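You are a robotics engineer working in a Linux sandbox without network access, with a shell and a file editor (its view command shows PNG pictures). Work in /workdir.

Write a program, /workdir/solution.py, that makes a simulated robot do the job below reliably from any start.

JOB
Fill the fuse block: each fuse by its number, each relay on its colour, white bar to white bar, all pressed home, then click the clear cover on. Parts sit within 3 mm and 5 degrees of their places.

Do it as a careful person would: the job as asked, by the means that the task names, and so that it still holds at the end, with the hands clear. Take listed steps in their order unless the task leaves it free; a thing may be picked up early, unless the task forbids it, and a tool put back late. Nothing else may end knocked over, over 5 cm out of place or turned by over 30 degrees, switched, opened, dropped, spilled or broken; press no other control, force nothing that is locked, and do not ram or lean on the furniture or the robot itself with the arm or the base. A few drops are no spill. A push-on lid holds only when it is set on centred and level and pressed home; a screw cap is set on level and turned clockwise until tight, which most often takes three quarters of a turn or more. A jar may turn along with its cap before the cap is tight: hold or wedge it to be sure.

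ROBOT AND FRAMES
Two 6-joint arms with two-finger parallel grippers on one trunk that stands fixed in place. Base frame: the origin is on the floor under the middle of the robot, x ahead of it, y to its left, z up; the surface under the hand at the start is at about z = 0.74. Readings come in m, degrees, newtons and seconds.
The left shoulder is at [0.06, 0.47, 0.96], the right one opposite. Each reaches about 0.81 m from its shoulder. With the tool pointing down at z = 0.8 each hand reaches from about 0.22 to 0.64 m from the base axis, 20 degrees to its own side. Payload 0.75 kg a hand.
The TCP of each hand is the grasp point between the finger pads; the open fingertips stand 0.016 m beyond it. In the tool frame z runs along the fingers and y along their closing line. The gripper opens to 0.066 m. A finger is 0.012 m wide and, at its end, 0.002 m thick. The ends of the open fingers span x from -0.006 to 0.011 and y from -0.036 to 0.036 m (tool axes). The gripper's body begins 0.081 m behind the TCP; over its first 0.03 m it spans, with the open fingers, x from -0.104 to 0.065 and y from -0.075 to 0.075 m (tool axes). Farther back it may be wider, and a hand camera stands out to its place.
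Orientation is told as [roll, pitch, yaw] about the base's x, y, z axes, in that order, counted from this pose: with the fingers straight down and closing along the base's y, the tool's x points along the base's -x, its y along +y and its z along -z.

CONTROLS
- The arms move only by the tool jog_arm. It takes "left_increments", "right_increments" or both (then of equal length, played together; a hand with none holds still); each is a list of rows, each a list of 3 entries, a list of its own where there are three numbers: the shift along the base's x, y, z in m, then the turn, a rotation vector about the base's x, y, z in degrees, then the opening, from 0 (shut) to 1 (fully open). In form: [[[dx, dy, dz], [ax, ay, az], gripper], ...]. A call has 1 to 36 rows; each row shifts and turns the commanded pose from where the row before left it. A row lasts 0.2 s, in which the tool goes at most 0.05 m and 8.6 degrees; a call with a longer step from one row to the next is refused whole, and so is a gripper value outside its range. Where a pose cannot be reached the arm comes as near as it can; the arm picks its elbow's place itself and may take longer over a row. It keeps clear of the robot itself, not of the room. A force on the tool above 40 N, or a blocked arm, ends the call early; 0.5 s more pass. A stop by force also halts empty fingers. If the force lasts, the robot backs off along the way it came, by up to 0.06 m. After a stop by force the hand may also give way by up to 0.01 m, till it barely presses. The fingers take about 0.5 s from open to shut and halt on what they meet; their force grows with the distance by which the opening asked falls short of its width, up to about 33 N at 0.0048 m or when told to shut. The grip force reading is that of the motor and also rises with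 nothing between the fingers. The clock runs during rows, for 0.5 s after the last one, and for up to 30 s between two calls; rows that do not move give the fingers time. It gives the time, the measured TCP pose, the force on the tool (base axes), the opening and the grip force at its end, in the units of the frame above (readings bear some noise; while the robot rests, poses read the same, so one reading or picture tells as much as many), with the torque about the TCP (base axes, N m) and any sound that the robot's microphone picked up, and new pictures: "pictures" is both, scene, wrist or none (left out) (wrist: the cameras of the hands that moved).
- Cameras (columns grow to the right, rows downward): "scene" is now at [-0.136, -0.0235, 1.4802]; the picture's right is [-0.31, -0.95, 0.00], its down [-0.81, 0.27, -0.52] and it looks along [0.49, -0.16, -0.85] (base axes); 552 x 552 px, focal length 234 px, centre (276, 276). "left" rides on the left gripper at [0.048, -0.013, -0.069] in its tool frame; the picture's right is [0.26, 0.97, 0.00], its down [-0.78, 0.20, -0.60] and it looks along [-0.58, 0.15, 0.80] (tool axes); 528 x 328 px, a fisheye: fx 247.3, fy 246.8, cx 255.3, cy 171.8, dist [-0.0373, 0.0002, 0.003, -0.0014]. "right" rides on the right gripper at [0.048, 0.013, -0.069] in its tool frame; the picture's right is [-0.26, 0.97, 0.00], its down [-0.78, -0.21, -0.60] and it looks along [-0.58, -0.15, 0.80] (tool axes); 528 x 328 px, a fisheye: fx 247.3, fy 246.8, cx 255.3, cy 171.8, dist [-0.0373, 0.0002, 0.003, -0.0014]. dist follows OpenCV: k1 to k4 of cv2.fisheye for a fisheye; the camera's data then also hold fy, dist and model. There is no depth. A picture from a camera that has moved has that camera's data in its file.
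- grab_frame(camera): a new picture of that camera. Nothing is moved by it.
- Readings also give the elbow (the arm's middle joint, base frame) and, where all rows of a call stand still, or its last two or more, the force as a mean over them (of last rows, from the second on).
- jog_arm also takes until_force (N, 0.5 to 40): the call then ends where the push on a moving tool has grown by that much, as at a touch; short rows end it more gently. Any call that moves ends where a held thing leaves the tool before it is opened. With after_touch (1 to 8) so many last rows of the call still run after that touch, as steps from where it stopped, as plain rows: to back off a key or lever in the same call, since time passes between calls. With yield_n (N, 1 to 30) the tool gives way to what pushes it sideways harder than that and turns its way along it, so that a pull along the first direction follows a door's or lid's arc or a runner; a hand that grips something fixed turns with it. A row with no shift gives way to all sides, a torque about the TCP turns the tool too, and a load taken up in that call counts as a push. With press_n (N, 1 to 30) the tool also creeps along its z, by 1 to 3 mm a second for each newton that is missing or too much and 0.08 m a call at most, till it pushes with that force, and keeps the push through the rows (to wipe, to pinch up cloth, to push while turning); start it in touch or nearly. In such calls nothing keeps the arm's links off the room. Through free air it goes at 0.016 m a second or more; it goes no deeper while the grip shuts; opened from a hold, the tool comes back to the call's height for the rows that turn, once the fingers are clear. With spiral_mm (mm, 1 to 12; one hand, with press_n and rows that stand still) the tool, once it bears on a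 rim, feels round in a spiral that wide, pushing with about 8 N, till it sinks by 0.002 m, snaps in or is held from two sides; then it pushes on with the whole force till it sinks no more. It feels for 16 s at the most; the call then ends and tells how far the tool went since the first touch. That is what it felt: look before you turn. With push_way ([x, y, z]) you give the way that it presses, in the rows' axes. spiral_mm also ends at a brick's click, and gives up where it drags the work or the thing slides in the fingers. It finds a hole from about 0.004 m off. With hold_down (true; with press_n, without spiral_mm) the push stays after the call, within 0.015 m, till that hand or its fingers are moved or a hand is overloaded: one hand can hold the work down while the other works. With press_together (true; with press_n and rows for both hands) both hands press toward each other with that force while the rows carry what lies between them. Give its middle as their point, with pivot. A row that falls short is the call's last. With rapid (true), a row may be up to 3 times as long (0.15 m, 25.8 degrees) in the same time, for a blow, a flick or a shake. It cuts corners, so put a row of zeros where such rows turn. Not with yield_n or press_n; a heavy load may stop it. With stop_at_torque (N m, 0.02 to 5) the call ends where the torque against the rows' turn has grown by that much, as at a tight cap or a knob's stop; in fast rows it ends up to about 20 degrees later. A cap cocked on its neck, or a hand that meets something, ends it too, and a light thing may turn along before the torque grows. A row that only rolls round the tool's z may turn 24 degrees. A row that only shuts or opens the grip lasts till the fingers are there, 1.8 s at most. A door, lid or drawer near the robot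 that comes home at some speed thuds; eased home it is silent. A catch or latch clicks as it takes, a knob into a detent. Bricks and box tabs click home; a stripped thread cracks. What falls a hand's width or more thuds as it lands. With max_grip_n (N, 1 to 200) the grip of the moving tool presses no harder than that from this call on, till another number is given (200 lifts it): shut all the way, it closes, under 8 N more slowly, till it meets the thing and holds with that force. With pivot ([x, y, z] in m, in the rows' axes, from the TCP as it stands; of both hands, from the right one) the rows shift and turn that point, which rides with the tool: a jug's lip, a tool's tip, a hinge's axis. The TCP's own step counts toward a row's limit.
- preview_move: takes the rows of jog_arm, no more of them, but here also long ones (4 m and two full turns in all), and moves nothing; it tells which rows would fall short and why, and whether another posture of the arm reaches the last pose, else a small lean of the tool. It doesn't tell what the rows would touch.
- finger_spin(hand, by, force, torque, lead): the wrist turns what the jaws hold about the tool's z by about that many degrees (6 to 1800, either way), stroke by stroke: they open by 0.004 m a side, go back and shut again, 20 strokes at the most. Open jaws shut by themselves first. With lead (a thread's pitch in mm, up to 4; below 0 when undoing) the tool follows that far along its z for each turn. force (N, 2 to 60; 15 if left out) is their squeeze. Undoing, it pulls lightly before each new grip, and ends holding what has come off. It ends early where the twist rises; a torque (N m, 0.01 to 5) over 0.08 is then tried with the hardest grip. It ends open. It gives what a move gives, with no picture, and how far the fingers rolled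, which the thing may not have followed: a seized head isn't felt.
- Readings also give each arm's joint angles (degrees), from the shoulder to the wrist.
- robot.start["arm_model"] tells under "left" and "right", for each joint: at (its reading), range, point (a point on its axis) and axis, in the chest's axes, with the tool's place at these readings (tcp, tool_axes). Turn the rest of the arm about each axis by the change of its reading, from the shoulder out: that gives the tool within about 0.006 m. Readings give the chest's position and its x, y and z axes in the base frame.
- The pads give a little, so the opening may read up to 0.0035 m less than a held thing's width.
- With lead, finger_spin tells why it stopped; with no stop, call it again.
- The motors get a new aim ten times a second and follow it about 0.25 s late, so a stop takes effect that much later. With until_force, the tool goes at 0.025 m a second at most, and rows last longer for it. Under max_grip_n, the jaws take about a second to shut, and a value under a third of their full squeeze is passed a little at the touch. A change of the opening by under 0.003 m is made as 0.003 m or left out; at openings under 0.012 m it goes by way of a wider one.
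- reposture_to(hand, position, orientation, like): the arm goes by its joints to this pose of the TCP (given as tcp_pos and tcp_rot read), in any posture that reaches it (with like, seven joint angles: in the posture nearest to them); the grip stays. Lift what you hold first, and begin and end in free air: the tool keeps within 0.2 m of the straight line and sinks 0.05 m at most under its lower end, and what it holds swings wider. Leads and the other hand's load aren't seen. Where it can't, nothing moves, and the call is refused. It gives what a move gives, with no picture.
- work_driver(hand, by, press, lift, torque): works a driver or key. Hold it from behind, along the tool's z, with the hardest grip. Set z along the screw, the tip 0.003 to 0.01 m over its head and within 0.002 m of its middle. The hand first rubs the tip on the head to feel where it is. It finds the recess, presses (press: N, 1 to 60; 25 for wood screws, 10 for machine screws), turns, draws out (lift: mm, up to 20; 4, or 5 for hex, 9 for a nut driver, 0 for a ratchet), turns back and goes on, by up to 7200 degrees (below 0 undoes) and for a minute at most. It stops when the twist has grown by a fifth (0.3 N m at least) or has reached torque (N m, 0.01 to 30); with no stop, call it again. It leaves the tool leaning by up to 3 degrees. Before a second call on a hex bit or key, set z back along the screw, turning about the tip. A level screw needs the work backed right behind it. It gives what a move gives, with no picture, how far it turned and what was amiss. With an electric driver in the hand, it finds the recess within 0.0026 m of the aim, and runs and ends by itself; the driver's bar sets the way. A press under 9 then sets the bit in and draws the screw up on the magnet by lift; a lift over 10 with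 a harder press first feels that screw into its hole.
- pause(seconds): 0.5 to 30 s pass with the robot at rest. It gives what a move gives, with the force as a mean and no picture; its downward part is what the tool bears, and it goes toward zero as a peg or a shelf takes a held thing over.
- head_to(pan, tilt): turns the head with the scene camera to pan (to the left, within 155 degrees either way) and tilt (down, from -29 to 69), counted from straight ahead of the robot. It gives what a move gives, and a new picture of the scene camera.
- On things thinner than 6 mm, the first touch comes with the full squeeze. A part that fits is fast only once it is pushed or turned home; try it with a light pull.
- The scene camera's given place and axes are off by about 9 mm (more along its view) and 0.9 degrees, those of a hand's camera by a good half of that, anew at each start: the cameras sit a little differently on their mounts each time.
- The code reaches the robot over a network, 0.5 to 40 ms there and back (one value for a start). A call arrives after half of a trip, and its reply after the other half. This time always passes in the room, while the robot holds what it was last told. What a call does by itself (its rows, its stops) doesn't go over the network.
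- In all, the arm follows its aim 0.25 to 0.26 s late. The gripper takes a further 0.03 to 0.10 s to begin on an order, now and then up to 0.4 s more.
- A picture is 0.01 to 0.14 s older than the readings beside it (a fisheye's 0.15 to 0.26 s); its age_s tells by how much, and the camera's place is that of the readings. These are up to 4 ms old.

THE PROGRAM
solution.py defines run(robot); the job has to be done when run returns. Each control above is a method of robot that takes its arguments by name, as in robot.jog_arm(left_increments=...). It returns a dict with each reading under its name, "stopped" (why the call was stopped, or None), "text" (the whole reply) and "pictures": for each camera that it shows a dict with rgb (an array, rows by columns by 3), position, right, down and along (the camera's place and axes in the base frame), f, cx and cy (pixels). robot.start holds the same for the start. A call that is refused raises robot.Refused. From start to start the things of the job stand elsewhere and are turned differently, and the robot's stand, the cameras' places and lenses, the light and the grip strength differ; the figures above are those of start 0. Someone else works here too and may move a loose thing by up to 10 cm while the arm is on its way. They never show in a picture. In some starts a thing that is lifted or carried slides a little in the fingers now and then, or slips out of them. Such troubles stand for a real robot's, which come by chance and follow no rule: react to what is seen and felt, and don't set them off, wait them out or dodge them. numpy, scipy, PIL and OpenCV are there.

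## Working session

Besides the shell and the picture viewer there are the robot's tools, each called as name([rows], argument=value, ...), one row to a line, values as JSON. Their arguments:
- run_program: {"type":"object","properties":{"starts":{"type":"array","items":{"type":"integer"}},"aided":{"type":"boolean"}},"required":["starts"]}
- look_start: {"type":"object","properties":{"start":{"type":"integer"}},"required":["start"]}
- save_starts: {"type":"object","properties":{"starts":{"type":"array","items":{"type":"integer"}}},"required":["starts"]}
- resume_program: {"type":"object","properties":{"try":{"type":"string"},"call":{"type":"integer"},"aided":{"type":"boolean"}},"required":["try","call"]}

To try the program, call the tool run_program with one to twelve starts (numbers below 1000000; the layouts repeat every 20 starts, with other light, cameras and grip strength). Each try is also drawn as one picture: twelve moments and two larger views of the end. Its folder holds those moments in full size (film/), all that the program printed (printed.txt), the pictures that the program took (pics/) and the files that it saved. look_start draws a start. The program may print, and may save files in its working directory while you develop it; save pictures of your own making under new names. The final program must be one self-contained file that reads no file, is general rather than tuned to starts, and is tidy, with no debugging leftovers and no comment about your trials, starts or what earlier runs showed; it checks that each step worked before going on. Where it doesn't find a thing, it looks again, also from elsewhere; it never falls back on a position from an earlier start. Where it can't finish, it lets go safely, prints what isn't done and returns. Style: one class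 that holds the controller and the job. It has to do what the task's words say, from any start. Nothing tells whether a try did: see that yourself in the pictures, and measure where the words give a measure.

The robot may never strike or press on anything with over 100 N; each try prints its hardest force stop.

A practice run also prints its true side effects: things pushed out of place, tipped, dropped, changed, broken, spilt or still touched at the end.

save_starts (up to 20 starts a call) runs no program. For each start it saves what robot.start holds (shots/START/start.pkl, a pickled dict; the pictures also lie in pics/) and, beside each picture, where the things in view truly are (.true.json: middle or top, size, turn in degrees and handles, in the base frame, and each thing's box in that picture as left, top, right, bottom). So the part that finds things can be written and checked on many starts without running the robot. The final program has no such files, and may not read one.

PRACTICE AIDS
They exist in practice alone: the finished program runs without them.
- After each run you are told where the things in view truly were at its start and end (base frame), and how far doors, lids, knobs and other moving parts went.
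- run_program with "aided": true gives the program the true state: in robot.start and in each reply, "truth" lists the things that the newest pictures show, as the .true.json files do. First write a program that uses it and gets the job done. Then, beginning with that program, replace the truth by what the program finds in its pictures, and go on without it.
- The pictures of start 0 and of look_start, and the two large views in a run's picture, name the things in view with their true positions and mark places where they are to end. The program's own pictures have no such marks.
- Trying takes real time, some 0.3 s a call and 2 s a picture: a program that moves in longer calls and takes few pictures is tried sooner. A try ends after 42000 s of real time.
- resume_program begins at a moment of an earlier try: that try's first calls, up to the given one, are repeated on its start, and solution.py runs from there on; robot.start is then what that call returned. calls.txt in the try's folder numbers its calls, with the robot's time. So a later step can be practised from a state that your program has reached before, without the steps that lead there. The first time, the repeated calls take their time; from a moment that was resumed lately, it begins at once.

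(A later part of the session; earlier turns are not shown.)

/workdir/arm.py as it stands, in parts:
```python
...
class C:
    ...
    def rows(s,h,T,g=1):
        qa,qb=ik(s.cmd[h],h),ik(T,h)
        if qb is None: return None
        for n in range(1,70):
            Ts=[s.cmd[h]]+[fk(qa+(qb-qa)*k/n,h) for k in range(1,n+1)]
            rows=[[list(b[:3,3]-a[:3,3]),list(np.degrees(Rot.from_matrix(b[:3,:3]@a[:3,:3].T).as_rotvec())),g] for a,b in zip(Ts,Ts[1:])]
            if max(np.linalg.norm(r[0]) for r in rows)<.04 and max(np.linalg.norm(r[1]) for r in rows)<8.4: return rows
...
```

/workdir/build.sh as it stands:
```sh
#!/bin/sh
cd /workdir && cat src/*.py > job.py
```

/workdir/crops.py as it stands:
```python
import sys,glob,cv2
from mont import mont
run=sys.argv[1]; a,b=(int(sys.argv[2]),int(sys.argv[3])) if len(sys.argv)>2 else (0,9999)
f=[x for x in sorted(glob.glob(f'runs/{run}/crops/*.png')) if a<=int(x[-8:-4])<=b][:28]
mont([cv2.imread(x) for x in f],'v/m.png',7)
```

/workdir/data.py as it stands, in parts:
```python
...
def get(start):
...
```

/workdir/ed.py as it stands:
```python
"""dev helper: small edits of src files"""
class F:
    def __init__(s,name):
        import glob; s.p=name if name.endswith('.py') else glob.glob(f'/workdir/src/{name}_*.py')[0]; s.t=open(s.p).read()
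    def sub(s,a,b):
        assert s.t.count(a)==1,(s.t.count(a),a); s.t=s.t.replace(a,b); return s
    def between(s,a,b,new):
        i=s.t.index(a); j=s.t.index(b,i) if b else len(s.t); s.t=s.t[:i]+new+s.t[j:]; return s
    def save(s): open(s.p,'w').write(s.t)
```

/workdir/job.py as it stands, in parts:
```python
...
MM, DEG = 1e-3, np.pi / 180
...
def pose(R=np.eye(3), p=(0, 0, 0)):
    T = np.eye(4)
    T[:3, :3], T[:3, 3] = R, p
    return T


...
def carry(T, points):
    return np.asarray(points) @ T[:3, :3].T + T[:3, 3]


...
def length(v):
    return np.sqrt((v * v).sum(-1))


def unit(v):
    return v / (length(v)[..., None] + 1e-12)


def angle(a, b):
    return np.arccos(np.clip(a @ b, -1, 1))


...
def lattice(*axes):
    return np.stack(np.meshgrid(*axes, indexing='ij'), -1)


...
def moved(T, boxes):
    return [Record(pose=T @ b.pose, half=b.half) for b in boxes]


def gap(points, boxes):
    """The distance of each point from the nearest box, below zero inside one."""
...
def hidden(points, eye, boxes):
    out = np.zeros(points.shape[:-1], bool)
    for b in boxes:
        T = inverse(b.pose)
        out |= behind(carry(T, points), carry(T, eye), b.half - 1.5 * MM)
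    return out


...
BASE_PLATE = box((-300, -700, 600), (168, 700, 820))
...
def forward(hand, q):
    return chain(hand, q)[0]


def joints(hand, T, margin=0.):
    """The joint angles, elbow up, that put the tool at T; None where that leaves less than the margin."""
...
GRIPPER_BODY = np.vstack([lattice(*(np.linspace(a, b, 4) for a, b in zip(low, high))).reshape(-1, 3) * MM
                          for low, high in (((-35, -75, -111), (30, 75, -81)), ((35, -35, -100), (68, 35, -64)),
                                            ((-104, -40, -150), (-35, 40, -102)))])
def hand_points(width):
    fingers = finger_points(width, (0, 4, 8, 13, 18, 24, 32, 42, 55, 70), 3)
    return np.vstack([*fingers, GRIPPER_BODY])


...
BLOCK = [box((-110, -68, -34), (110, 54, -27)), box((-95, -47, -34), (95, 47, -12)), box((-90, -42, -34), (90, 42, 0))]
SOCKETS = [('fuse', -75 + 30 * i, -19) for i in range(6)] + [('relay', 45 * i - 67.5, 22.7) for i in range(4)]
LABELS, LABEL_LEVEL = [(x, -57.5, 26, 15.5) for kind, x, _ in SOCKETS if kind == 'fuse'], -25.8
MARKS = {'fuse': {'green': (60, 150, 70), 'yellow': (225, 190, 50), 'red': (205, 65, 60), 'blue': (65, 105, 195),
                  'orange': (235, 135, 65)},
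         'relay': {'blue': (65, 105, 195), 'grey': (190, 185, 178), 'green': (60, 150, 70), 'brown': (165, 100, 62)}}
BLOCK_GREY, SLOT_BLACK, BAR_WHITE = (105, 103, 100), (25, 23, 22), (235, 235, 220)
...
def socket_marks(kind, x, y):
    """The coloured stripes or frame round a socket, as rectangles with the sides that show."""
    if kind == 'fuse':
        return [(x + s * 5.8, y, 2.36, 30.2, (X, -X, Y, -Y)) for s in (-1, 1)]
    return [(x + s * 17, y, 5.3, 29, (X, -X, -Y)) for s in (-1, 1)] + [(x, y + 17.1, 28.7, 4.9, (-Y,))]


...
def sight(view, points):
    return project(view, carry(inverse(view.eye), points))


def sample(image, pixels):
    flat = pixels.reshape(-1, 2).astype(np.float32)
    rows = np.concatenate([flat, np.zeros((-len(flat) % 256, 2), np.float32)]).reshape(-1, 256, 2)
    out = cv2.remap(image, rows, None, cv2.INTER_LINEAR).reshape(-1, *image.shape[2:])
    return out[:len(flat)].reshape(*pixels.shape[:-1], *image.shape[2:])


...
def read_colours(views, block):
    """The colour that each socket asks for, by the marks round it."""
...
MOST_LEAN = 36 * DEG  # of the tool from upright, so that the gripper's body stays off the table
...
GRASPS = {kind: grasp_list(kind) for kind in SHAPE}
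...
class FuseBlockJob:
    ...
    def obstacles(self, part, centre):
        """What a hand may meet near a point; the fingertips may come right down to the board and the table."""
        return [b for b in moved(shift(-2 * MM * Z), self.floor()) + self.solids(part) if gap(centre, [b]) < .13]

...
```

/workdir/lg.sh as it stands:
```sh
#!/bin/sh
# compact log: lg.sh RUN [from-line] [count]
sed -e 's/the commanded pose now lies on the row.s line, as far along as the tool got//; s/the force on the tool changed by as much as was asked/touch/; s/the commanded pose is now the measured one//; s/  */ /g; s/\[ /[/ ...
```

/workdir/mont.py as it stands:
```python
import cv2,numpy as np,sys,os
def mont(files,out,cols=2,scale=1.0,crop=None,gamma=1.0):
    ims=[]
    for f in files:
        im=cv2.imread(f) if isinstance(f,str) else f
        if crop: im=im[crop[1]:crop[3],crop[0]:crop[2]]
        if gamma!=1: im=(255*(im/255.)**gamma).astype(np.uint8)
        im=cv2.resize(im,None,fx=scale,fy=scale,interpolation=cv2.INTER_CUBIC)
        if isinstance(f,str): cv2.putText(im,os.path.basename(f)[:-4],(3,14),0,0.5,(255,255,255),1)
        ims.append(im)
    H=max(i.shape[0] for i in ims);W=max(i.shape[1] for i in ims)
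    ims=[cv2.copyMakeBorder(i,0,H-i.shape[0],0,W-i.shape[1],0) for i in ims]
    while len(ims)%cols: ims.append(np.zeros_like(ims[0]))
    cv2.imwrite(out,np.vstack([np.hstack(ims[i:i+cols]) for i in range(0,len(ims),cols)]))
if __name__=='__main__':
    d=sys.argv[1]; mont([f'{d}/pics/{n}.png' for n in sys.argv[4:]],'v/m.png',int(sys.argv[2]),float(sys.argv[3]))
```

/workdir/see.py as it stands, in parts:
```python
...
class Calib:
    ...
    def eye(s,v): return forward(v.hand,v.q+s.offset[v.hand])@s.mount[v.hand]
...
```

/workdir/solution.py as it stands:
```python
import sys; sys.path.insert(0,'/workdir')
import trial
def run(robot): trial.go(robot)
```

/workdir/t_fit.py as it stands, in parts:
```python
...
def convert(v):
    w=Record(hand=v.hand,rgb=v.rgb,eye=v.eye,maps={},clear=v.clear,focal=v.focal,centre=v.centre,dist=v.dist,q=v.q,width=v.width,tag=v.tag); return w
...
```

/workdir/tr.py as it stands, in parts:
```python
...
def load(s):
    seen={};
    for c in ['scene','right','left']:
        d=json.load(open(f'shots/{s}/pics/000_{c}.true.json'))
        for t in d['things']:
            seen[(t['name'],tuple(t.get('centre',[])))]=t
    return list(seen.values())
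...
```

```bash
cd /workdir && python3 sm.py 022; cat t_plan.py; python3 tr.py | cut -c1-260 | head -70
```

```text
== 022_start81 end t=790 calls 468 cpu 22 | feed p90 [0.8 1.  1. ] max [1.9 1.5 1.7] clicks 18,28,28,23,23,23,28,23,23 circles 6 E0 [ 8.2  0.6 -0.8] share min 0.39
    plan green fuse [216. 168. 743.] lead 0.23 err [6.2 -0.5 -1.3] tilt 85/88 NONE
    !! 40 ('the green fuse cannot be grasped as it lies') <inspect 34 t=76 green fuse
    plan green fuse [216. 168. 744.] lead 0.18 err [6.7 -0.2 0.1] tilt 90/88 NONE
    !! 48 ('the green fuse cannot be grasped as it lies') <inspect 42 t=99 green fuse
    plan green fuse [216. 168. 744.] lead 0.26 err [6.5 -0.2 0.2] tilt 90/88 NONE
    !! 424 ('the green fuse cannot be grasped as it lies') <inspect 416 t=666 green fuse
    plan green fuse [216. 168. 744.] lead 0.18 err [6.3 -0.3 0.1] tilt 90/88 NONE
    !! 432 ('the green fuse cannot be grasped as it lies') <inspect 426 t=689 green fuse
    plan green fuse [216. 168. 744.] lead 0.18 err [6.4 -0.2 0.1] tilt 90/88 NONE
    !! 440 ('the green fuse cannot be grasped as it lies') <inspect 434 t=708 green fuse
    plan green fuse [216. 169. 744.] lead 0.25 err [6.4 -0. 0.2] tilt 90/88 NONE
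    !! 449 ('the green fuse cannot be grasped as it lies') <inspect 442 t=726 green fuse
    plan green fuse [216. 168. 744.] lead 0.16 err [6.2 -0.2 0.1] tilt 90/88 NONE
    !! 457 ('the green fuse cannot be grasped as it lies') <inspect 451 t=747 green fuse
    plan green fuse [216. 169. 744.] lead 0.21 err [6.6 -0.1 0.1] tilt 90/88 NONE
    !! 465 ('the green fuse cannot be grasped as it lies') <inspect 459 t=766 green fuse
== 022_start86 end t=1743 calls 872 cpu 61 | feed p90 [0.7 1.3 1.8] max [ 4.6  3.4 10.6] clicks 23,23,14,23,28,42,23,23,42 circles 8 E0 [-0.3  -0.35 -0.8 ] share min 0.39
    found yellow fuse NONE
    [48] right hand OOR: row 16 (row 16: the arm would meet the robot's body; short by 0.003 m and 1.0 degrees)
    found yellow fuse NONE
    [148] left hand OOR: row 1 (row 1: the arm would meet the robot's body; short by 0.004 m and 0.0 degrees)
    refit 190 check_hold sc 0.49 [-0. 2.7 2.1] [20. -0. 0.] err [4.6 0.7 7.6] tilt 21/0
    [345] stopped in row 3 (right hand): the force on the tool passed its limit at 40 N  after the stop); the comm
    !! 451 ('the green relay did not find its socket') <insert 443 t=788
    !! 512 ('not found: yellow fuse') <insert 493 t=881
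    found yellow fuse NONE
    [561] right hand OOR: row 15 (row 15: the arm would meet the robot's body; short by 0.019 m and 5.0 degrees)
    found yellow fuse NONE
    !! 581 ('not found: yellow fuse') <survey 514 t=908
    found yellow fuse NONE
    [630] right hand OOR: row 16 (row 16: the arm would meet the robot's body; short by 0.003 m and 1.0 degrees)
    found yellow fuse [488. 7. 750.] lead 0.58 err [215.9 170. -34.9] tilt 167/0
    found yellow fuse NONE
    found yellow fuse NONE
    !! 660 ('the yellow fuse is not where it was') <inspect 650 t=1225 yellow fuse
    !! 662 ('not found: yellow fuse') <inspect 650 t=1225 yellow fuse
    found yellow fuse NONE
    [711] right hand OOR: row 15 (row 15: the arm would meet the robot's body; short by 0.019 m and 5.0 degrees)
    found yellow fuse NONE
== 022_start92 end t=1146 calls 694 cpu 35 | feed p90 [1.  1.1 1. ] max [1.1 1.7 1.3] clicks 18,18,18,18,18,23,34,28,28,23,28 circles 2 E0 [ 3.  -0.8 -1.1] share min 0.29
    refit 77 hand_over sc 0.68 [1.2 1.5 -0.4] [0.4 -5.2 -0.5] err [3.6 -1.2 -3.6] tilt 40/50
    refit 185 hand_over sc 0.73 [2.2 0.6 0.9] [0.2 -5.1 0.4] err [2.8 -2.2 -2.8] tilt 40/50
    found grey relay NONE
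    refit 549 check_hold sc 0.63 [0.4 1.2 -4.1] [-16. -0. -0.1] err [3.8 -0.8 -6.4] tilt 16/6
    refit 551 check_hold sc 0.43 [0. 0.2 -0.3] [1.2 -0. -0.] err [0.9 -0.6 -7.2] tilt 1/17
    refit 551 check_hold sc 0.43 [0. 0.3 -0.5] [1.3 -0. -0.] err [0.8 -0.6 -7.4] tilt 1/17
    !! 551 ('the fuse block is not where it was') <insert 547 t=878
    refit 592 check_hold sc 0.65 [0. -0. 0.3] [0.3 0. -0.] err [2.2 -0.8 -8.2] tilt 0/18
    refit 594 check_hold sc 0.52 [0. 0.4 0.4] [1.8 -0. -0.] err [1.9 -1.3 -7.7] tilt 2/18
    refit 594 check_hold sc 0.53 [0. 0.5 0.7] [2.2 -0. -0.1] err [1.8 -1.4 -7.4] tilt 2/18
    [604] stopped in row 2 (right hand): the force on the tool passed its limit at 41 N  after the stop); the comm
    [605] stopped in row 3 (right hand): the force on the tool passed its limit at 43 N  after the stop); the comm
    !! 609 ('the brown relay did not click home') <insert 587 t=962
== 022_start96 end t=1226 calls 771 cpu 32 | feed p90 [0.9 1.4 1.5] max [1.9 2.9 3.4] clicks 18,18,18,28,42,23,23,28,23,23,14 circles 4 E0 [-7.2  1.2 -0.6] share min 0.47
    [53] left hand OOR: row 2 (row 2: joint 6 at its end (1 is at the shoulder); short by 0.017 m and 0.0 degrees)
    [54] left hand OOR: row 1 (row 1: joint 6 at its end (1 is at the shoulder); short by 0.002 m and 4.0 degrees)
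    !! 54 ('the left arm did not get through: None') <lay 52 t=114 left
    [56] left hand OOR: row 1 (row 1: joint 6 at its end (1 is at the shoulder); short by 0.017 m and 0.0 degrees)
    [58] left hand OOR: row 1 (row 1: joint 6 at its end (1 is at the shoulder); short by 0.012 m and 1.0 degrees)
    [59] left hand OOR: row 1 (row 1: joint 6 at its end (1 is at the shoulder); short by 0.003 m and 5.0 degrees)
    !! 59 ('the left arm did not get through: None') <lay 57 t=118 left
    [61] left hand OOR: row 1 (row 1: joint 6 at its end (1 is at the shoulder); short by 0.008 m and 0.0 degrees)
    [244] left hand OOR: row 4 (row 4: the arm would meet the robot's body; short by 0.006 m and 0.0 degrees)
    !! 245 ('the left arm did not get through: None') <inspect 244 t=403 blue fuse
    [337] stopped in row 3 (right hand): the force on the tool passed its limit at 40 N  after the stop); the comm
    [338] stopped in row 4 (right hand): the force on the tool passed its limit at 40 N  after the stop); the comm
    !! 342 ('the yellow fuse did not click home') <insert 321 t=503
    found yellow fuse NONE
import sys,pickle,time; sys.path.insert(0,'/workdir')

from job import *

np.set_printoptions(suppress=True,precision=1,linewidth=160)
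def describe(s,p,g):
    if g is None: return 'NONE'
    T=p.pose@g.tool; out='%s %s c%.1f lean%.0f sz%.0f+%.0f roll%d bite%.0f'%(g.hand[0],'direct' if g.serves==g.hand else 'LAY',g.cost,angle(-T[:3,2],Z)/DEG,g.size*1000,(g.opening-g.size)*1000,g.roll,g.bite*1000)
    if g.serves!=g.hand:
        hold=between_pads(inverse(g.tool),SHAPE[p.kind].points); c,L,flat=s.plan_laying(p,g.hand,hold,s.resting_places(p))
        out+=' -> %s fall %.0f'%(carry(inverse(s.place['board']),flat[:3,3])*1000,min(f for _,f in topples(p.kind,hold))/DEG)
    return out
if __name__=='__main__':
  for run in sys.argv[1:]:
    s=pickle.load(open(f'runs/{run}/state.pkl','rb')); s=s[0] if isinstance(s,tuple) else s
    for p in s.parts:
        p.failed=[]; p.decoys=[]
    for p in s.parts:
        if p.pose is None: print(p.name,'missing'); continue
        t0=time.time(); g=s.plan(p); dt=time.time()-t0
        print('%-12s'%p.name,p.pose[:3,3]*1000,'tilt %.0f'%(np.arccos(p.pose[2,2])/DEG),describe(s,p,g),'%.1fs'%dt)
        if g: p.seated=True
== 0 block [0.336, -0.255] -89.0 n 6 4
    grey relay rel(0.115 0.155) abs [0.451, -0.1, 0.754] yaw -27 tilt 90 [0.74, 0.768]
    green relay rel(0.076 0.391) abs [0.412, 0.136, 0.754] yaw -30 tilt 90 [0.74, 0.768]
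    thirty fuse rel(-0.078 0.378) abs [0.258, 0.123, 0.744] yaw -95 tilt 88 [0.739, 0.749]
    sixty fuse rel(-0.086 0.448) abs [0.25, 0.193, 0.744] yaw 113 tilt 88 [0.739, 0.749]
    clear cover rel(0.006 -0.248) abs [0.342, -0.503, 0.784] yaw -99 tilt 0 [0.752, 0.816]
== 1 block [0.285, -0.193] -89.0 n 6 4
    green relay rel(0.063 0.370) abs [0.348, 0.177, 0.759] yaw 120 tilt 90 [0.74, 0.778]
    thirty fuse rel(-0.076 0.368) abs [0.209, 0.175, 0.744] yaw 93 tilt 88 [0.739, 0.749]
    sixty fuse rel(0.063 0.458) abs [0.348, 0.265, 0.744] yaw 17 tilt 88 [0.739, 0.749]
    clear cover rel(0.000 -0.237) abs [0.285, -0.43, 0.784] yaw -89 tilt 0 [0.752, 0.816]
== 2 block [0.288, -0.208] -90.0 n 6 4
    green relay rel(0.079 0.319) abs [0.367, 0.111, 0.766] yaw -138 tilt 90 [0.752, 0.78]
    thirty fuse rel(0.096 0.401) abs [0.384, 0.193, 0.744] yaw -176 tilt 88 [0.739, 0.749]
    twenty fuse rel(-0.034 0.149) abs [0.254, -0.059, 0.771] yaw 41 tilt 0 [0.754, 0.788]
    clear cover rel(-0.002 -0.237) abs [0.286, -0.445, 0.784] yaw -90 tilt 0 [0.752, 0.816]
== 3 block [0.388, -0.202] -89.0 n 6 4
    green relay rel(0.035 0.415) abs [0.423, 0.213, 0.754] yaw 95 tilt 90 [0.74, 0.768]
    thirty fuse rel(-0.036 0.320) abs [0.352, 0.118, 0.77] yaw -3 tilt 2 [0.753, 0.788]
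    sixty fuse rel(0.089 0.411) abs [0.477, 0.209, 0.744] yaw -61 tilt 88 [0.739, 0.749]
    clear cover rel(0.001 -0.237) abs [0.389, -0.439, 0.784] yaw -89 tilt 0 [0.752, 0.816]
== 4 block [0.349, -0.161] -89.0 n 6 4
    blue relay rel(0.108 0.328) abs [0.457, 0.167, 0.761] yaw 44 tilt 119 [0.74, 0.783]
    grey relay rel(0.124 0.117) abs [0.473, -0.044, 0.754] yaw -2 tilt 90 [0.74, 0.768]
    green relay rel(0.027 0.372) abs [0.376, 0.211, 0.754] yaw 132 tilt 90 [0.74, 0.768]
    brown relay rel(0.079 0.173) abs [0.428, 0.012, 0.766] yaw 3 tilt 90 [0.752, 0.78]
    sixty fuse rel(-0.077 0.386) abs [0.272, 0.225, 0.744] yaw 98 tilt 88 [0.739, 0.749]
    clear cover rel(-0.001 -0.252) abs [0.348, -0.413, 0.784] yaw 84 tilt 0 [0.752, 0.816]
== 5 block [0.349, -0.31] -90.0 n 6 4
    blue relay rel(0.062 0.353) abs [0.411, 0.043, 0.763] yaw 90 tilt 110 [0.74, 0.787]
    grey relay rel(0.112 0.144) abs [0.461, -0.166, 0.754] yaw 115 tilt 90 [0.74, 0.768]
    green relay rel(0.088 0.395) abs [0.437, 0.085, 0.754] yaw -53 tilt 90 [0.74, 0.768]
    sixty fuse rel(-0.032 0.388) abs [0.317, 0.078, 0.744] yaw 137 tilt 88 [0.739, 0.749]
    clear cover rel(-0.003 -0.237) abs [0.346, -0.547, 0.784] yaw -90 tilt 0 [0.752, 0.816]
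== 6 block [0.284, -0.209] -91.0 n 6 4
    green relay rel(0.063 0.383) abs [0.347, 0.174, 0.758] yaw 113 tilt 180 [0.74, 0.777]
    thirty fuse rel(-0.058 0.353) abs [0.226, 0.144, 0.752] yaw 90 tilt 87 [0.739, 0.765]
    sixty fuse rel(-0.037 0.450) abs [0.247, 0.241, 0.744] yaw -46 tilt 88 [0.739, 0.749]
    forty fuse rel(-0.010 0.282) abs [0.274, 0.073, 0.756] yaw 87 tilt 88 [0.751, 0.761]
    clear cover rel(0.019 -0.240) abs [0.303, -0.449, 0.784] yaw 174 tilt 0 [0.752, 0.816]
== 7 block [0.346, -0.125] -91.0 n 6 4
    grey relay rel(0.138 0.101) abs [0.484, -0.024, 0.754] yaw 8 tilt 90 [0.74, 0.768]
    green relay rel(0.117 0.312) abs [0.463, 0.187, 0.759] yaw 11 tilt 59 [0.734, 0.784]
    sixty fuse rel(-0.009 0.327) abs [0.337, 0.202, 0.756] yaw -71 tilt 88 [0.751, 0.761]
    clear cover rel(-0.007 -0.236) abs [0.339, -0.361, 0.784] yaw -91 tilt 0 [0.752, 0.816]
== 8 block [0.287, -0.245] -91.0 n 6 4
    grey relay rel(0.141 0.161) abs [0.428, -0.084, 0.754] yaw -38 tilt 90 [0.74, 0.768]
    green relay rel(0.062 0.402) abs [0.349, 0.157, 0.754] yaw 73 tilt 90 [0.74, 0.768]
    thirty fuse rel(-0.020 0.346) abs [0.267, 0.101, 0.756] yaw 89 tilt 88 [0.751, 0.761]
    clear cover rel(-0.009 -0.237) abs [0.278, -0.482, 0.784] yaw -91 tilt 0 [0.752, 0.816]
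== 9 block [0.296, -0.159] -91.0 n 6 4
    blue relay rel(0.082 0.294) abs [0.378, 0.135, 0.766] yaw -25 tilt 90 [0.752, 0.78]
    grey relay rel(0.089 0.143) abs [0.385, -0.016, 0.766] yaw -10 tilt 90 [0.752, 0.78]
    green relay rel(0.064 0.362) abs [0.36, 0.203, 0.754] yaw -158 tilt 90 [0.74, 0.768]
    brown relay rel(0.085 0.204) abs [0.381, 0.045, 0.766] yaw -112 tilt 90 [0.752, 0.78]
    thirty fuse rel(0.029 0.439) abs [0.325, 0.28, 0.744] yaw 8 tilt 88 [0.739, 0.749]
    clear cover rel(-0.006 -0.237) abs [0.29, -0.396, 0.784] yaw -91 tilt 0 [0.752, 0.816]
== 10 block [0.352, -0.14] -90.0 n 6 4
    blue relay rel(0.090 0.308) abs [0.442, 0.168, 0.766] yaw 25 tilt 90 [0.752, 0.78]
    green relay rel(0.034 0.388) abs [0.386, 0.248, 0.754] yaw 22 tilt 90 [0.74, 0.768]
    brown relay rel(0.083 0.190) abs [0.435, 0.05, 0.766] yaw 15 tilt 90 [0.752, 0.78]
    sixty fuse rel(-0.084 0.409) abs [0.268, 0.269, 0.744] yaw -79 tilt 88 [0.739, 0.749]
    clear cover rel(-0.004 -0.237) abs [0.348, -0.377, 0.784] yaw -90 tilt 0 [0.752, 0.816]
== 11 block [0.34, -0.121] -89.0 n 6 4
    grey relay rel(0.138 0.101) abs [0.478, -0.02, 0.754] yaw -118 tilt 90 [0.74, 0.768]
    green relay rel(0.086 0.374) abs [0.426, 0.253, 0.758] yaw 80 tilt 180 [0.74, 0.777]
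    sixty fuse rel(-0.033 0.347) abs [0.307, 0.226, 0.756] yaw 57 tilt 88 [0.751, 0.761]
    clear cover rel(0.000 -0.237) abs [0.34, -0.358, 0.784] yaw -89 tilt 0 [0.752, 0.816]
== 12 block [0.408, -0.259] 97.0 n 6 4
    blue relay rel(0.020 0.297) abs [0.428, 0.038, 0.772] yaw -89 tilt 0 [0.754, 0.791]
```

```bash
cd /workdir && cat > t_lab.py <<'E'
from job import *
import trial,pickle,glob,sys
from mont import mont
ims=[]
for run in ['022_start86','022_start81','022_start92','022_start96']:
    sts=sorted(glob.glob(f'runs/{run}/st_*.pkl')); s=pickle.load(open(sts[1],'rb'))
    V=pickle.load(open(sorted(glob.glob(f'runs/{run}/finds/*.pkl'))[0],'rb'))[0]
    for v in [v for v in V if v.hand=='right'][:4]:
        out=[]
        for lvl,ys in ((LABEL_LEVEL,np.arange(-42,-70,-.5)),(0,np.arange(45,-42,-.5))):
            g=lattice(np.arange(-100,100,.5),ys,[lvl])[:,:,0]*MM
            out.append(sample(v.rgb,sight(v,carry(s.place['block'],g))).transpose(1,0,2))
        ims.append(np.vstack(out[::-1])[...,::-1].copy())
mont(ims,'v/m.png',4,.8)
E
python3 t_lab.py
```

```text
(no output)
```

View /workdir/v/m.png

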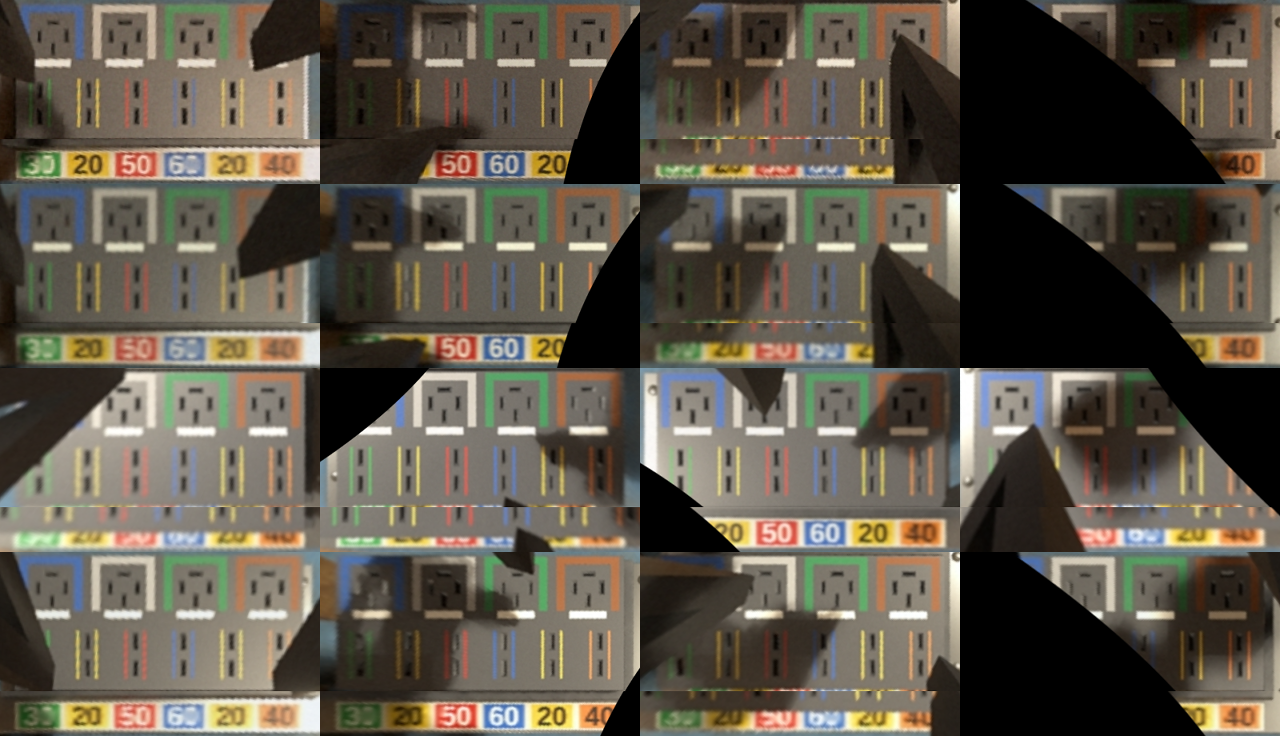

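```bash
cd /workdir && cat data.py | head -30; ls v/*.pkl; ls runs/007_start21 | head; python3 - <<'E'
from ed import F
F(3).between("def read_colours(views, block):",None,'''def read_colours(views, block):
    """The colour that each socket asks for, by its marks and its label against the block's own grey."""
    def tint(rgb, grey):
        step = np.log(np.add(rgb, 15.) / np.add(grey, 15.))
        return step - step.mean(-1, keepdims=True)

    def seen(view, places):
        points = carry(block, np.array(places) * MM)
        pixels, open_to_view = sight(view, points), ~hidden(points, view.eye[:3, 3], moved(block, BLOCK[1:]))
        return sample(view.rgb, pixels)[sample(view.clear, pixels) * open_to_view > 0]

    colours = []
    for k, (kind, x, y) in enumerate(SOCKETS):
        marks = [(a, b + t * h, 0) for a, b, _, h, _ in socket_marks(kind, x, y) for t in (-.3, -.1, .1, .3)]
        marks += [(a + s * 11, b + t, LABEL_LEVEL) for a, b, _, _ in LABELS[k:k + 1] for s in (-1, 1) for t in range(-5, 6)]
        plain = [(x + s * 11, y + t, 0) for s in (-1, 1) for t in (-10, -7, 7, 10)]
        tints = [row for view in views if len(seen(view, plain)) > 2
                 for row in tint(seen(view, marks), np.median(seen(view, plain), 0))]
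        if len(tints) < 12:
            raise RuntimeError('the colours on the block cannot be read')
        colours.append(max(MARKS[kind], key=lambda c: (np.mean(tints, 0) + .1) @ unit(tint(MARKS[kind][c], BLOCK_GREY) + .1)))
        DBG.append(np.mean(tints,0))
    return colours
DBG=[]

''').save()
E
./build.sh; cat > t_lab.py <<'E'
from job import *
import job,trial,pickle,glob,sys,data
from t_fit import convert
np.set_printoptions(suppress=True,precision=2,linewidth=200)
ALL=[]
def test(tag,V,B):
    job.DBG.clear(); c=read_colours(V,B); ALL.append(list(job.DBG)); print(tag,len(V),' '.join(c))
for run in ['022_start86','022_start81','022_start92','022_start96']:
    sts=sorted(glob.glob(f'runs/{run}/st_*.pkl')); s=pickle.load(open(sts[1],'rb'))
    V=pickle.load(open(sorted(glob.glob(f'runs/{run}/finds/*.pkl'))[0],'rb'))[0]
    test(run,[v for v in V if v.hand=='right' and length(v.eye[:3,3]-s.place['board'][:3,3])<.38],s.place['block'])
for start in data.STARTS:
    try: c,V,parts=data.get(start)
    except Exception as e: print(start,e); continue
    B=c.place['block']; test(start,[convert(v) for v in V if v.hand=='right' and length(v.eye[:3,3]-B[:3,3])<.35][:5],B)
A=np.array(ALL)
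for k in range(10):
    a=A[:,k]; hue=np.degrees(np.arctan2((a[:,1]-a[:,2])*.866,a[:,0]-(a[:,1]+a[:,2])/2))
    print(k,a.mean(0),'hue',np.round(np.percentile(hue,[0,50,100])),'size',np.percentile(length(a),[0,50,100]))
for kind in MARKS:
    for c,v in MARKS[kind].items():
        a=np.log(np.add(v,15.)/np.add(BLOCK_GREY,15.)); a-=a.mean(); print(kind,c,a,np.round(np.degrees(np.arctan2((a[1]-a[2])*.866,a[0]-(a[1]+a[2])/2))))
E
python3 t_lab.py
```

```text
from see import *
import pickle,tr
STARTS=(21,22,24,25,26,29,32,33,36,37)
NAME={'thirty':'green fuse','twenty':'yellow fuse','fifty':'red fuse','sixty':'blue fuse','forty':'orange fuse','blue':'blue relay','grey':'grey relay','green':'green relay','brown':'brown relay'}
def get(start):
    st,V,TR=dataset(start); c=pickle.load(open(f'v/cal{start}.pkl','rb')); b=tr.board(TR)
    bl=[t for t in TR if t['name']=='fuse block'][0]
    if not any(t['name']=='blue work board' for t in TR): b=(bl['centre'][0]-.004,bl['centre'][1],bl['yaw'])
    G=c.place['board']@inverse(pose(spin(Z*b[2]*DEG),[b[0],b[1],.752])); parts=[]; U=[]
    for t in TR:
        if 'amp fuse' in t['name'] or 'cube relay' in t['name']: parts.append(Record(name=NAME[t['name'].split()[0]],centre=carry(G,t['centre']),t=t))
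    for v in V:
        v.eye=c.eye(v); v.clear=clear_mask(v,c.mount[v.hand]); M=inverse(v.eye)@c.place['board']; P,n,d,free=trace(v,M,board_edges(inverse(M)[:3,3]),3,True)
        if len(P)>.25*free: U.append(v)
    return c,U,parts
v/cal21.pkl
v/cal22.pkl
v/cal24.pkl
v/cal25.pkl
v/cal26.pkl
v/cal29.pkl
v/cal32.pkl
v/cal33.pkl
v/cal36.pkl
v/cal37.pkl
v/cols.pkl
v/jl.pkl
calls.txt
film.png
log.pkl
printed.txt
solution.pyTraceback (most recent call last):
  File "<stdin>", line 2, in <module>
  File "/workdir/ed.py", line 4, in __init__
    import glob; s.p=name if name.endswith('.py') else glob.glob(f'/workdir/src/{name}_*.py')[0]; s.t=open(s.p).read()
                             ^^^^^^^^^^^^^
AttributeError: 'int' object has no attribute 'endswith'
Traceback (most recent call last):
  File "/workdir/t_lab.py", line 11, in <module>
    test(run,[v for v in V if v.hand=='right' and length(v.eye[:3,3]-s.place['board'][:3,3])<.38],s.place['block'])
    ~~~~^^^^^^^^^^^^^^^^^^^^^^^^^^^^^^^^^^^^^^^^^^^^^^^^^^^^^^^^^^^^^^^^^^^^^^^^^^^^^^^^^^^^^^^^^^^^^^^^^^^^^^^^^^^
  File "/workdir/t_lab.py", line 7, in test
    job.DBG.clear(); c=read_colours(V,B); ALL.append(list(job.DBG)); print(tag,len(V),' '.join(c))
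    ^^^^^^^
AttributeError: module 'job' has no attribute 'DBG'. Did you mean: 'DEG'?
```

```bash
cd /workdir && sed -i "s/s.p=name if name.endswith/s.p=name if str(name).endswith/" ed.py && python3 - <<'E'
from ed import F
F(3).between("def read_colours(views, block):",None,'''def read_colours(views, block):
    """The colour that each socket asks for, by its marks and its label against the block's own grey."""
    def tint(rgb, grey):
        step = np.log(np.add(rgb, 15.) / np.add(grey, 15.))
        return step - step.mean(-1, keepdims=True)

    def seen(view, places):
        points = carry(block, np.array(places) * MM)
        pixels, open_to_view = sight(view, points), ~hidden(points, view.eye[:3, 3], moved(block, BLOCK[1:]))
        return sample(view.rgb, pixels)[sample(view.clear, pixels) * open_to_view > 0]

    colours = []
    for k, (kind, x, y) in enumerate(SOCKETS):
        marks = [(a, b + t * h, 0) for a, b, _, h, _ in socket_marks(kind, x, y) for t in (-.3, -.1, .1, .3)]
        marks += [(a + s * 11, b + t, LABEL_LEVEL) for a, b, _, _ in LABELS[k:k + 1] for s in (-1, 1) for t in range(-5, 6)]
        plain = [(x + s * 11, y + t, 0) for s in (-1, 1) for t in (-10, -7, 7, 10)]
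        tints = [row for view in views if len(seen(view, plain)) > 2
                 for row in tint(seen(view, marks), np.median(seen(view, plain), 0))]
        if len(tints) < 12:
            raise RuntimeError('the colours on the block cannot be read')
        colours.append(max(MARKS[kind], key=lambda c: (np.mean(tints, 0) + .1) @ unit(tint(MARKS[kind][c], BLOCK_GREY) + .1)))
        DBG.append(np.mean(tints,0))
    return colours
DBG=[]

''').save()
E
./build.sh; python3 t_lab.py
```

```text
022_start86 7 green yellow red blue yellow orange blue grey green brown
022_start81 7 green yellow red blue yellow orange blue grey green brown
022_start92 7 green yellow red blue yellow orange blue grey green brown
022_start96 7 green yellow red blue yellow orange blue grey green brown
21 5 green yellow red blue yellow orange blue grey green brown
22 5 green yellow red blue yellow orange blue grey green brown
24 5 green yellow red blue yellow orange blue grey green brown
25 5 green yellow red blue yellow orange blue grey green brown
26 5 green yellow red blue yellow orange blue grey green brown
29 5 green yellow red blue yellow orange blue grey green brown
32 5 green yellow red blue yellow orange blue grey green brown
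33 5 green yellow red blue yellow orange blue grey green brown
36 5 green yellow red blue yellow orange blue grey green brown
37 5 green yellow red blue yellow orange blue grey green brown
0 [-0.15  0.26 -0.11] hue [117. 125. 130.] size [0.18 0.33 0.39]
1 [ 0.23  0.17 -0.4 ] hue [52. 55. 59.] size [0.33 0.49 0.61]
2 [ 0.38 -0.16 -0.23] hue [5. 6. 7.] size [0.4  0.46 0.54]
3 [-0.24 -0.04  0.28] hue [-144. -143. -142.] size [0.33 0.37 0.44]
4 [ 0.17  0.15 -0.32] hue [53. 58. 65.] size [0.28 0.38 0.56]
5 [ 0.22  0.01 -0.23] hue [29. 33. 38.] size [0.21 0.3  0.5 ]
6 [-0.33 -0.05  0.38] hue [-145. -144. -140.] size [0.42 0.5  0.55]
7 [ 0.  0. -0.] hue [-179.   49.  161.] size [0.   0.01 0.02]
8 [-0.22  0.26 -0.04] hue [141. 142. 143.] size [0.32 0.34 0.38]
9 [ 0.27 -0.03 -0.24] hue [24. 25. 26.] size [0.32 0.34 0.42]
fuse green [-0.32  0.48 -0.16] 131.0
fuse yellow [ 0.47  0.33 -0.8 ] 54.0
fuse red [ 0.68 -0.32 -0.36] 2.0
fuse blue [-0.48 -0.05  0.53] -145.0
fuse orange [ 0.53  0.04 -0.57] 33.0
relay blue [-0.48 -0.05  0.53] -145.0
relay grey [ 0.01  0.   -0.01] 34.0
relay green [-0.32  0.48 -0.16] 131.0
relay brown [ 0.41 -0.02 -0.39] 28.0
```

```bash
cd /workdir && python3 - <<'E'
from ed import F
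F(3).between("        marks = [(a, b + t * h, 0)",None,'''        marks = [(a, b + t * h, 0) for a, b, _, h, _ in socket_marks(kind, x, y) for t in (-.3, -.1, .1, .3)]
        marks += [(a + s * 11, b + t, LABEL_LEVEL) for a, b, *_ in LABELS[k:k + 1] for s in (-1, 1) for t in range(-5, 6)]
        plain = [(x + s * 11, y + t, 0) for s in (-1, 1) for t in (-10, -7, 7, 10)]
        tints = [row for view in views if len(seen(view, plain)) > 2
                 for row in tint(seen(view, marks), np.median(seen(view, plain), 0))]
        if len(tints) < 12:
            raise RuntimeError('the colours on the block cannot be read')
        known = tint(list(MARKS[kind].values()), BLOCK_GREY)
        shown, known = (t / (length(t)[..., None] + .1) for t in (np.mean(tints, 0), known))
        colours.append(list(MARKS[kind])[length(known - shown).argmin()])
    return colours


''').save()
E
./build.sh; sed -i 's/job.DBG.clear(); c=read_colours(V,B); ALL.append(list(job.DBG));/c=read_colours(V,B);/; /^A=np/,$d' t_lab.py; python3 t_lab.py | cut -d' ' -f3- | sort | uniq -c
cat > t_base.py <<'E'
from job import *
import trial,pickle,glob,sys
from t_fit import show
from mont import mont
np.set_printoptions(suppress=True,precision=1,linewidth=200)
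s=pickle.load(open('runs/022_start81/st_0042.pkl','rb')); p=s.parts[0]
print(np.round(p.pose,3).tolist(), s.offset['left']/DEG, s.place['board'][:3,3]*1000)
ob=s.obstacles(p,p.pose[:3,3]); rows=[]
for g in GRASPS['fuse']:
    T=p.pose@g.tool
    if -T[2,2]>np.cos(MOST_LEAN):
        pts=carry(T,hand_points(g.size+.009)); room=gap(pts,ob); b=len(GRIPPER_BODY)
        Tr=forward('left',(joints('left',T) if joints('left',T) is not None else np.zeros(6))-s.offset['left'])
        rows.append((g.size*1000,g.roll,angle(-T[:3,2],Z)/DEG,np.arctan2(T[1,0],T[0,0])/DEG,g.serves=='left',joints('left',T,4*DEG) is not None,room[:-b].min()*1000,room[-b:].min()*1000,gap(pts[:-b],[BASE_PLATE]).min()*1000,gap(pts[-b:],[BASE_PLATE]).min()*1000,*(Tr[:3,3]-T[:3,3])*1000))
R=np.array(rows); R=R[(R[:,6]>1.2)&(R[:,7]>6)]; R=R[np.argsort(-np.minimum(R[:,8],R[:,9]))]; print(len(rows),len(R)); print(R[:14]); print(R[R[:,4]>0])
V=pickle.load(open('runs/022_start81/finds/0040.pkl','rb'))[0]
mont([v.rgb[...,::-1].copy() for v in V[:4]],'v/m.png',2)
E
ls runs/022_start81/finds runs/022_start81/*.pkl | head -8; python3 t_base.py
```

```text
     14 green yellow red blue yellow orange blue grey green brown
runs/022_start81/st_0002.pkl
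runs/022_start81/st_0034.pkl
runs/022_start81/st_0042.pkl
runs/022_start81/st_0050.pkl
runs/022_start81/st_0063.pkl
runs/022_start81/st_0079.pkl
runs/022_start81/st_0090.pkl
runs/022_start81/st_0110.pkl
[[-0.021, 0.998, 0.052, 0.216], [-0.088, 0.05, -0.995, 0.168], [-0.996, -0.025, 0.087, 0.743], [0.0, 0.0, 0.0, 1.0]] [-0.7 -0.4 -0.   0.1 -0.7 -2.1] [ 292.3 -192.4  752.1]
140 21
[[ 29.    0.   25.1 -87.8   0.    1.    2.7  16.6  -1.6   1.5  -4.4   2.   -1.4]
 [ 29.    0.   20.1 -87.6   0.    1.    3.1  22.7  -1.9   6.9  -4.5   2.   -1.6]
 [ 29.    0.   15.1 -87.5   0.    1.    3.5  30.6  -2.1  11.6  -4.6   2.1  -1.8]
 [ 29.    0.   20.1  92.4   0.    1.    3.1  37.7  -2.4   2.7  -4.6   2.1  -1.6]
 [ 29.    0.   15.1  92.5   0.    1.    3.6  45.2  -2.7   8.5  -4.7   2.1  -1.8]
 [ 29.    0.    5.2  92.8   0.    1.    1.4  60.8  -3.4  13.3  -5.    2.1  -2.2]
 [ 29.    0.   25.1  92.2   0.    1.    2.7  28.4  -2.1  -3.6  -4.5   2.   -1.4]
 [ 29.    0.    1.4  92.9   0.    1.    1.8  70.7  -3.7  11.3  -5.2   2.   -2.4]
 [ 29.    0.    5.2 -87.2   0.    1.    1.4  46.4  -4.   16.1  -5.    2.1  -2.2]
 [ 29.    0.    5.2  93.    0.    1.    1.4  73.9  -4.1  10.8  -5.5   1.9  -2.6]
 [ 29.    0.    1.4 -87.1   0.    1.    1.8  53.6  -4.3  16.1  -5.2   2.   -2.4]
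 [ 29.    0.   30.1 -87.9   0.    1.    2.3   7.7  -1.4  -4.4  -4.4   1.9  -1.2]
 [ 29.    0.    5.2 -87.    1.    1.    1.4  57.   -4.7  15.1  -5.5   1.8  -2.5]
 [ 29.    0.   25.   93.6   0.    1.    2.7  49.6  -5.4   1.6  -6.5  -1.5  -1.9]]
[[ 29.    0.    5.2 -87.    1.    1.    1.4  57.   -4.7  15.1  -5.5   1.8  -2.5]]
```

View /workdir/v/m.png

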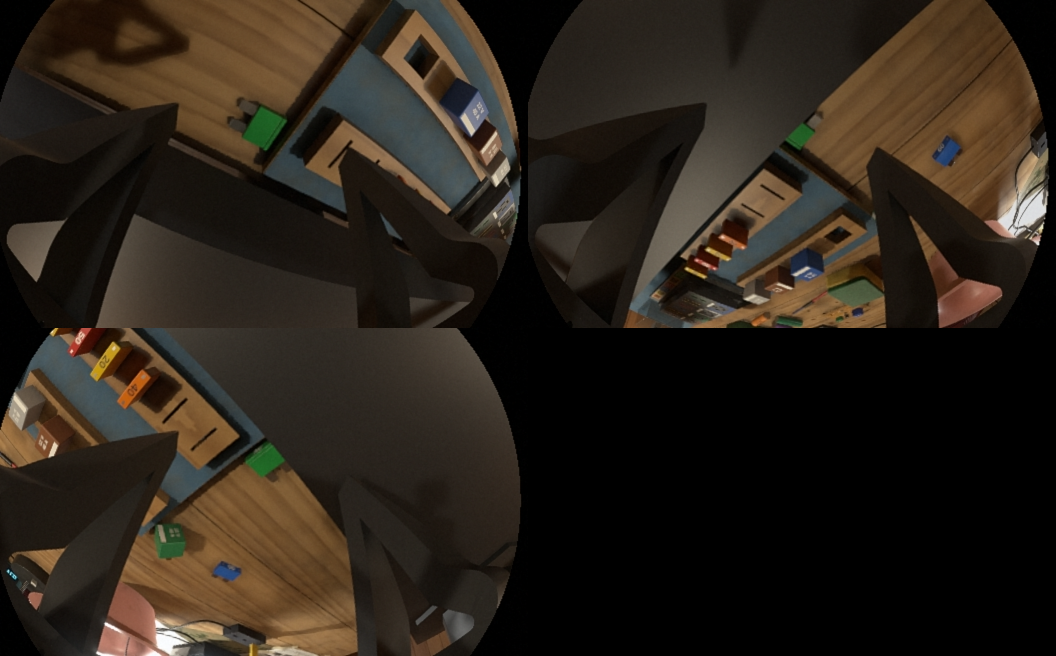

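```bash
cd /workdir && grep -h "out of reach" runs/022*/log.txt | cut -c1-300 | head -8; ./lg.sh 022_start96 $(grep -n "inspect 2[34]" runs/022_start96/log.txt | head -1 | cut -d: -f1) 8; grep -n "^ *24[3-6]" runs/022_start96/calls.txt | cut -c1-400; ./lg.sh 022_start86 $(grep -n "insert 443" runs/022_start86/log.txt | cut -d: -f1) 24
```

```text
   [48] right hand out of reach, approached as far as the arm can: row 16 (row 16: the arm would meet the robot's body; short by 0.003 m and 1.0 degrees)
   [148] left hand out of reach, approached as far as the arm can: row 1 (row 1: the arm would meet the robot's body; short by 0.004 m and 0.0 degrees)
   [561] right hand out of reach, approached as far as the arm can: row 15 (row 15: the arm would meet the robot's body; short by 0.019 m and 5.0 degrees)
   [630] right hand out of reach, approached as far as the arm can: row 16 (row 16: the arm would meet the robot's body; short by 0.003 m and 1.0 degrees)
   [711] right hand out of reach, approached as far as the arm can: row 15 (row 15: the arm would meet the robot's body; short by 0.019 m and 5.0 degrees)
   [780] right hand out of reach, approached as far as the arm can: row 16 (row 16: the arm would meet the robot's body; short by 0.005 m and 2.0 degrees)
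   [53] left hand out of reach, approached as far as the arm can: row 2 (row 2: joint 6 at its end (1 is at the shoulder); short by 0.017 m and 0.0 degrees)
   [54] left hand out of reach, approached as far as the arm can: row 1 (row 1: joint 6 at its end (1 is at the shoulder); short by 0.002 m and 4.0 degrees)
inspect 244 t=403 blue fuse
!! 245 RuntimeError('the left arm did not get through: None')
inspect 248 t=409 blue fuse
 found blue fuse [340. 273. 744.] lead 0.37 err [-6.4 1.1 0.1] tilt 90/88
 plan blue fuse [340. 273. 744.] lead 0.37 err [-6.4 1.1 0.1] tilt 90/88 l direct c2.9 lean0 sz29+15 roll0 bite7
pick 254 t=422 blue fuse
 refit 256 pick sc 0.90 [0.1 -0. 0.4] [0.1 0.1 0.] err [-6.4 0.6 0.1] tilt 90/88
 feed 265 n3 [-0.1 -0.3 -0.3] [0.1 0.1 -0.3]
243:243 401.9 s jog_arm
244:244 403.2 s jog_arm
245:245 406.4 s jog_arm
246:246 407.1 s reposture_to
insert 443 t=788
 refit 446 hold sc 0.77 [-0.2 0.1 0.1] [-0.7 0. 0.1] err [-0.1 0.8 -1.5] tilt 4/3
 block [0. 0.3 -0.] [-0. -0. -0.] share 0.60
 refit 448 hold sc 0.74 [-0. -0.1 -0.1] [0.3 -0. -0.] err [-0.3 1.1 -2.] tilt 3/2
 block [-0.2 -0.1 -0.1] [0. 0. -0.] share 0.54
 bars [156. -95. -104. -99.]
 feed 450 n2 [-0.6 2.8 -10.6] [-2. -1.2 -0.]
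!! 451 RuntimeError('the green relay did not find its socket')
insert 454 t=806
 refit 457 hold sc 0.67 [0.2 0.3 -2.6] [1.1 0.1 0.1] err [-0.8 1.1 -1.1] tilt 44/44
 refit 460 hold sc 0.74 [-0.2 -0.2 -0.3] [-0.2 -0. 0.] err [-0.4 0.5 -1.5] tilt 1/1
 block [0.1 0.1 0.] [-0. -0. -0.] share 0.59
 refit 462 hold sc 0.67 [-0.1 -0.1 -0.2] [0.2 0. 0.] err [0.1 1.1 -1.9] tilt 1/1
 block [0. 0.1 0.] [0. -0. 0.1] share 0.58
 bars [169. -123. -141. -130.]
 feed 463 n1 [-4.6 3.4 3.5] [-0.5 -0.4 -0.]
 bear 470 6 [-1.6 -1.5 10.4] [-0.1 0.2 0.2] F [-3. -3. 13.] 
 bear 471 11 [-1.6 -1.5 10.3] [0. 0.2 0.2] F [-0. 0. 18.] 
 bear 472 6 3.5 [-1.6 -1.5 10.4] [0.1 0.3 0.] F [-1. 1. 13.] 
 bear 473 11 [-1.5 -1.5 10.3] [0.1 0.3 0.] F [-1. -1. 16.] 
 bear 474 6 5 [-1.8 -0.4 5.9] [0.3 0.3 -0.2] F [3. 4. 3.] 
 bear 475 14 [-1.8 -0.4 3.2] [0.2 0.2 0.] F [2. 4. 12.] 
 bear 476 18 [-1.9 -0.2 1.6] [0.2 0.2 0.] F [2. 4. 20.] 
 bear 477 23 [-2. -0.4 -1.6] [0.1 0.3 0.] F [-0. 1. 18.] CLICK
```

```bash
cd /workdir && grep -rh -i "meet the robot" runs/0[01]*/printed.txt | cut -c1-250 | head -20; grep -l preview_move runs/*/solution.py
```

```text
0 0.76 {'stopped': None, 'text': "left hand would fall short: row 11, 12, 13, 14, 15, 16, 17, 18, 19, 20, 21 (row 11: the arm would meet the robot's body; short by 0.008 m and 0.0 degrees; no clear posture reaches the last pose from here)", 'left han
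0 0.8 left hand would fall short: row 12, 13, 14, 15, 16, 17, 18, 19, 20, 21 (row 12: the arm would meet the robot's body; short by 0.005 m and 0.0 degrees; no clear posture reaches the last pose from here)
90 0.76 left hand would fall short: row 8, 9, 10, 11, 12, 13, 14, 15, 16, 17, 18, 19, 20, 21 (row 8: the arm would meet the robot's body; short by 0.01 m and 0.0 degrees; no clear posture reaches the last pose from here)
90 0.8 left hand would fall short: row 9, 10, 11, 12, 13, 14, 15, 16, 17, 18, 19, 20, 21 (row 9: the arm would meet the robot's body; short by 0.011 m and 0.0 degrees; no clear posture reaches the last pose from here)
-90 0.76 left hand would fall short: row 8, 9, 10, 11, 12, 13, 14, 15, 16, 17, 18, 19, 20, 21 (row 8: the arm would meet the robot's body; short by 0.008 m and 0.0 degrees; no clear posture reaches the last pose from here)
-90 0.8 left hand would fall short: row 9, 10, 11, 12, 13, 14, 15, 16, 17, 18, 19, 20, 21 (row 9: the arm would meet the robot's body; short by 0.01 m and 0.0 degrees; no clear posture reaches the last pose from here)
-150 0.76 left hand would fall short: row 9, 10, 11, 12, 13, 14, 15, 16, 17, 18, 19, 20, 21 (row 9: the arm would meet the robot's body; short by 0.01 m and 0.0 degrees; no clear posture reaches the last pose from here)
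-150 0.8 left hand would fall short: row 10, 11, 12, 13, 14, 15, 16, 17, 18, 19, 20, 21 (row 10: the arm would meet the robot's body; short by 0.008 m and 0.0 degrees; no clear posture reaches the last pose from here)
runs/006_start1/solution.py
runs/017_start0/solution.py
```

```bash
cd /workdir && python3 crops.py 022_start92 520 600; ./lg.sh 022_start92 $(grep -n "hand_over 5" runs/022_start92/log.txt | head -1| cut -d: -f1) 14 150
```

```text
hand_over 527 t=840
 refit 530 hold sc 0.39 [-0.1 0. -0.2] [0. 0.3 0.] err [2. -0.9 -0.7] tilt 45/45
 refit 530 hold sc 0.39 [-0.6 0. -0.4] [0. 0.5 0.] err [1.9 -1.1 -1.3] tilt 45/45
 refit 535 hand_over sc 0.41 [0.3 -1.8 -2.5] [-0.2 6.6 1.4] err [3.7 0.5 -3.7] tilt 39/45
 feed 542 n4 [0.3 -0.6 0.5] [-0. 0.1 0.2]
 take 543 [-0.7 0.5 0.8] [-0. -0.3 -0.1] w 28.1 F [-2.7 -5.8 1.6]
 refit 547 hold sc 0.62 [0.1 0.5 0.8] [0.2 -0. -0.] err [2.9 0.8 -2.9] tilt 39/45
 refit 547 hold sc 0.61 [0.1 0.7 1.7] [0.1 -0.1 -0.1] err [2.6 0.3 -2.3] tilt 39/45
insert 547 t=878
 refit 549 hold sc 0.49 [0.1 0.4 0.8] [-0.6 -0.1 -0.1] err [3.1 -1.2 -1.7] tilt 0/6
 refit 549 hold sc 0.63 [0.4 1.2 -4.1] [-16. -0. -0.1] err [3.8 -0.8 -6.4] tilt 16/6
 block [-0.1 -0.3 -0.] [0. -0. 0.2] share 0.40
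 refit 551 hold sc 0.43 [0. 0.2 -0.3] [1.2 -0. -0.] err [0.9 -0.6 -7.2] tilt 1/17
 refit 551 hold sc 0.43 [0. 0.3 -0.5] [1.3 -0. -0.] err [0.8 -0.6 -7.4] tilt 1/17
```

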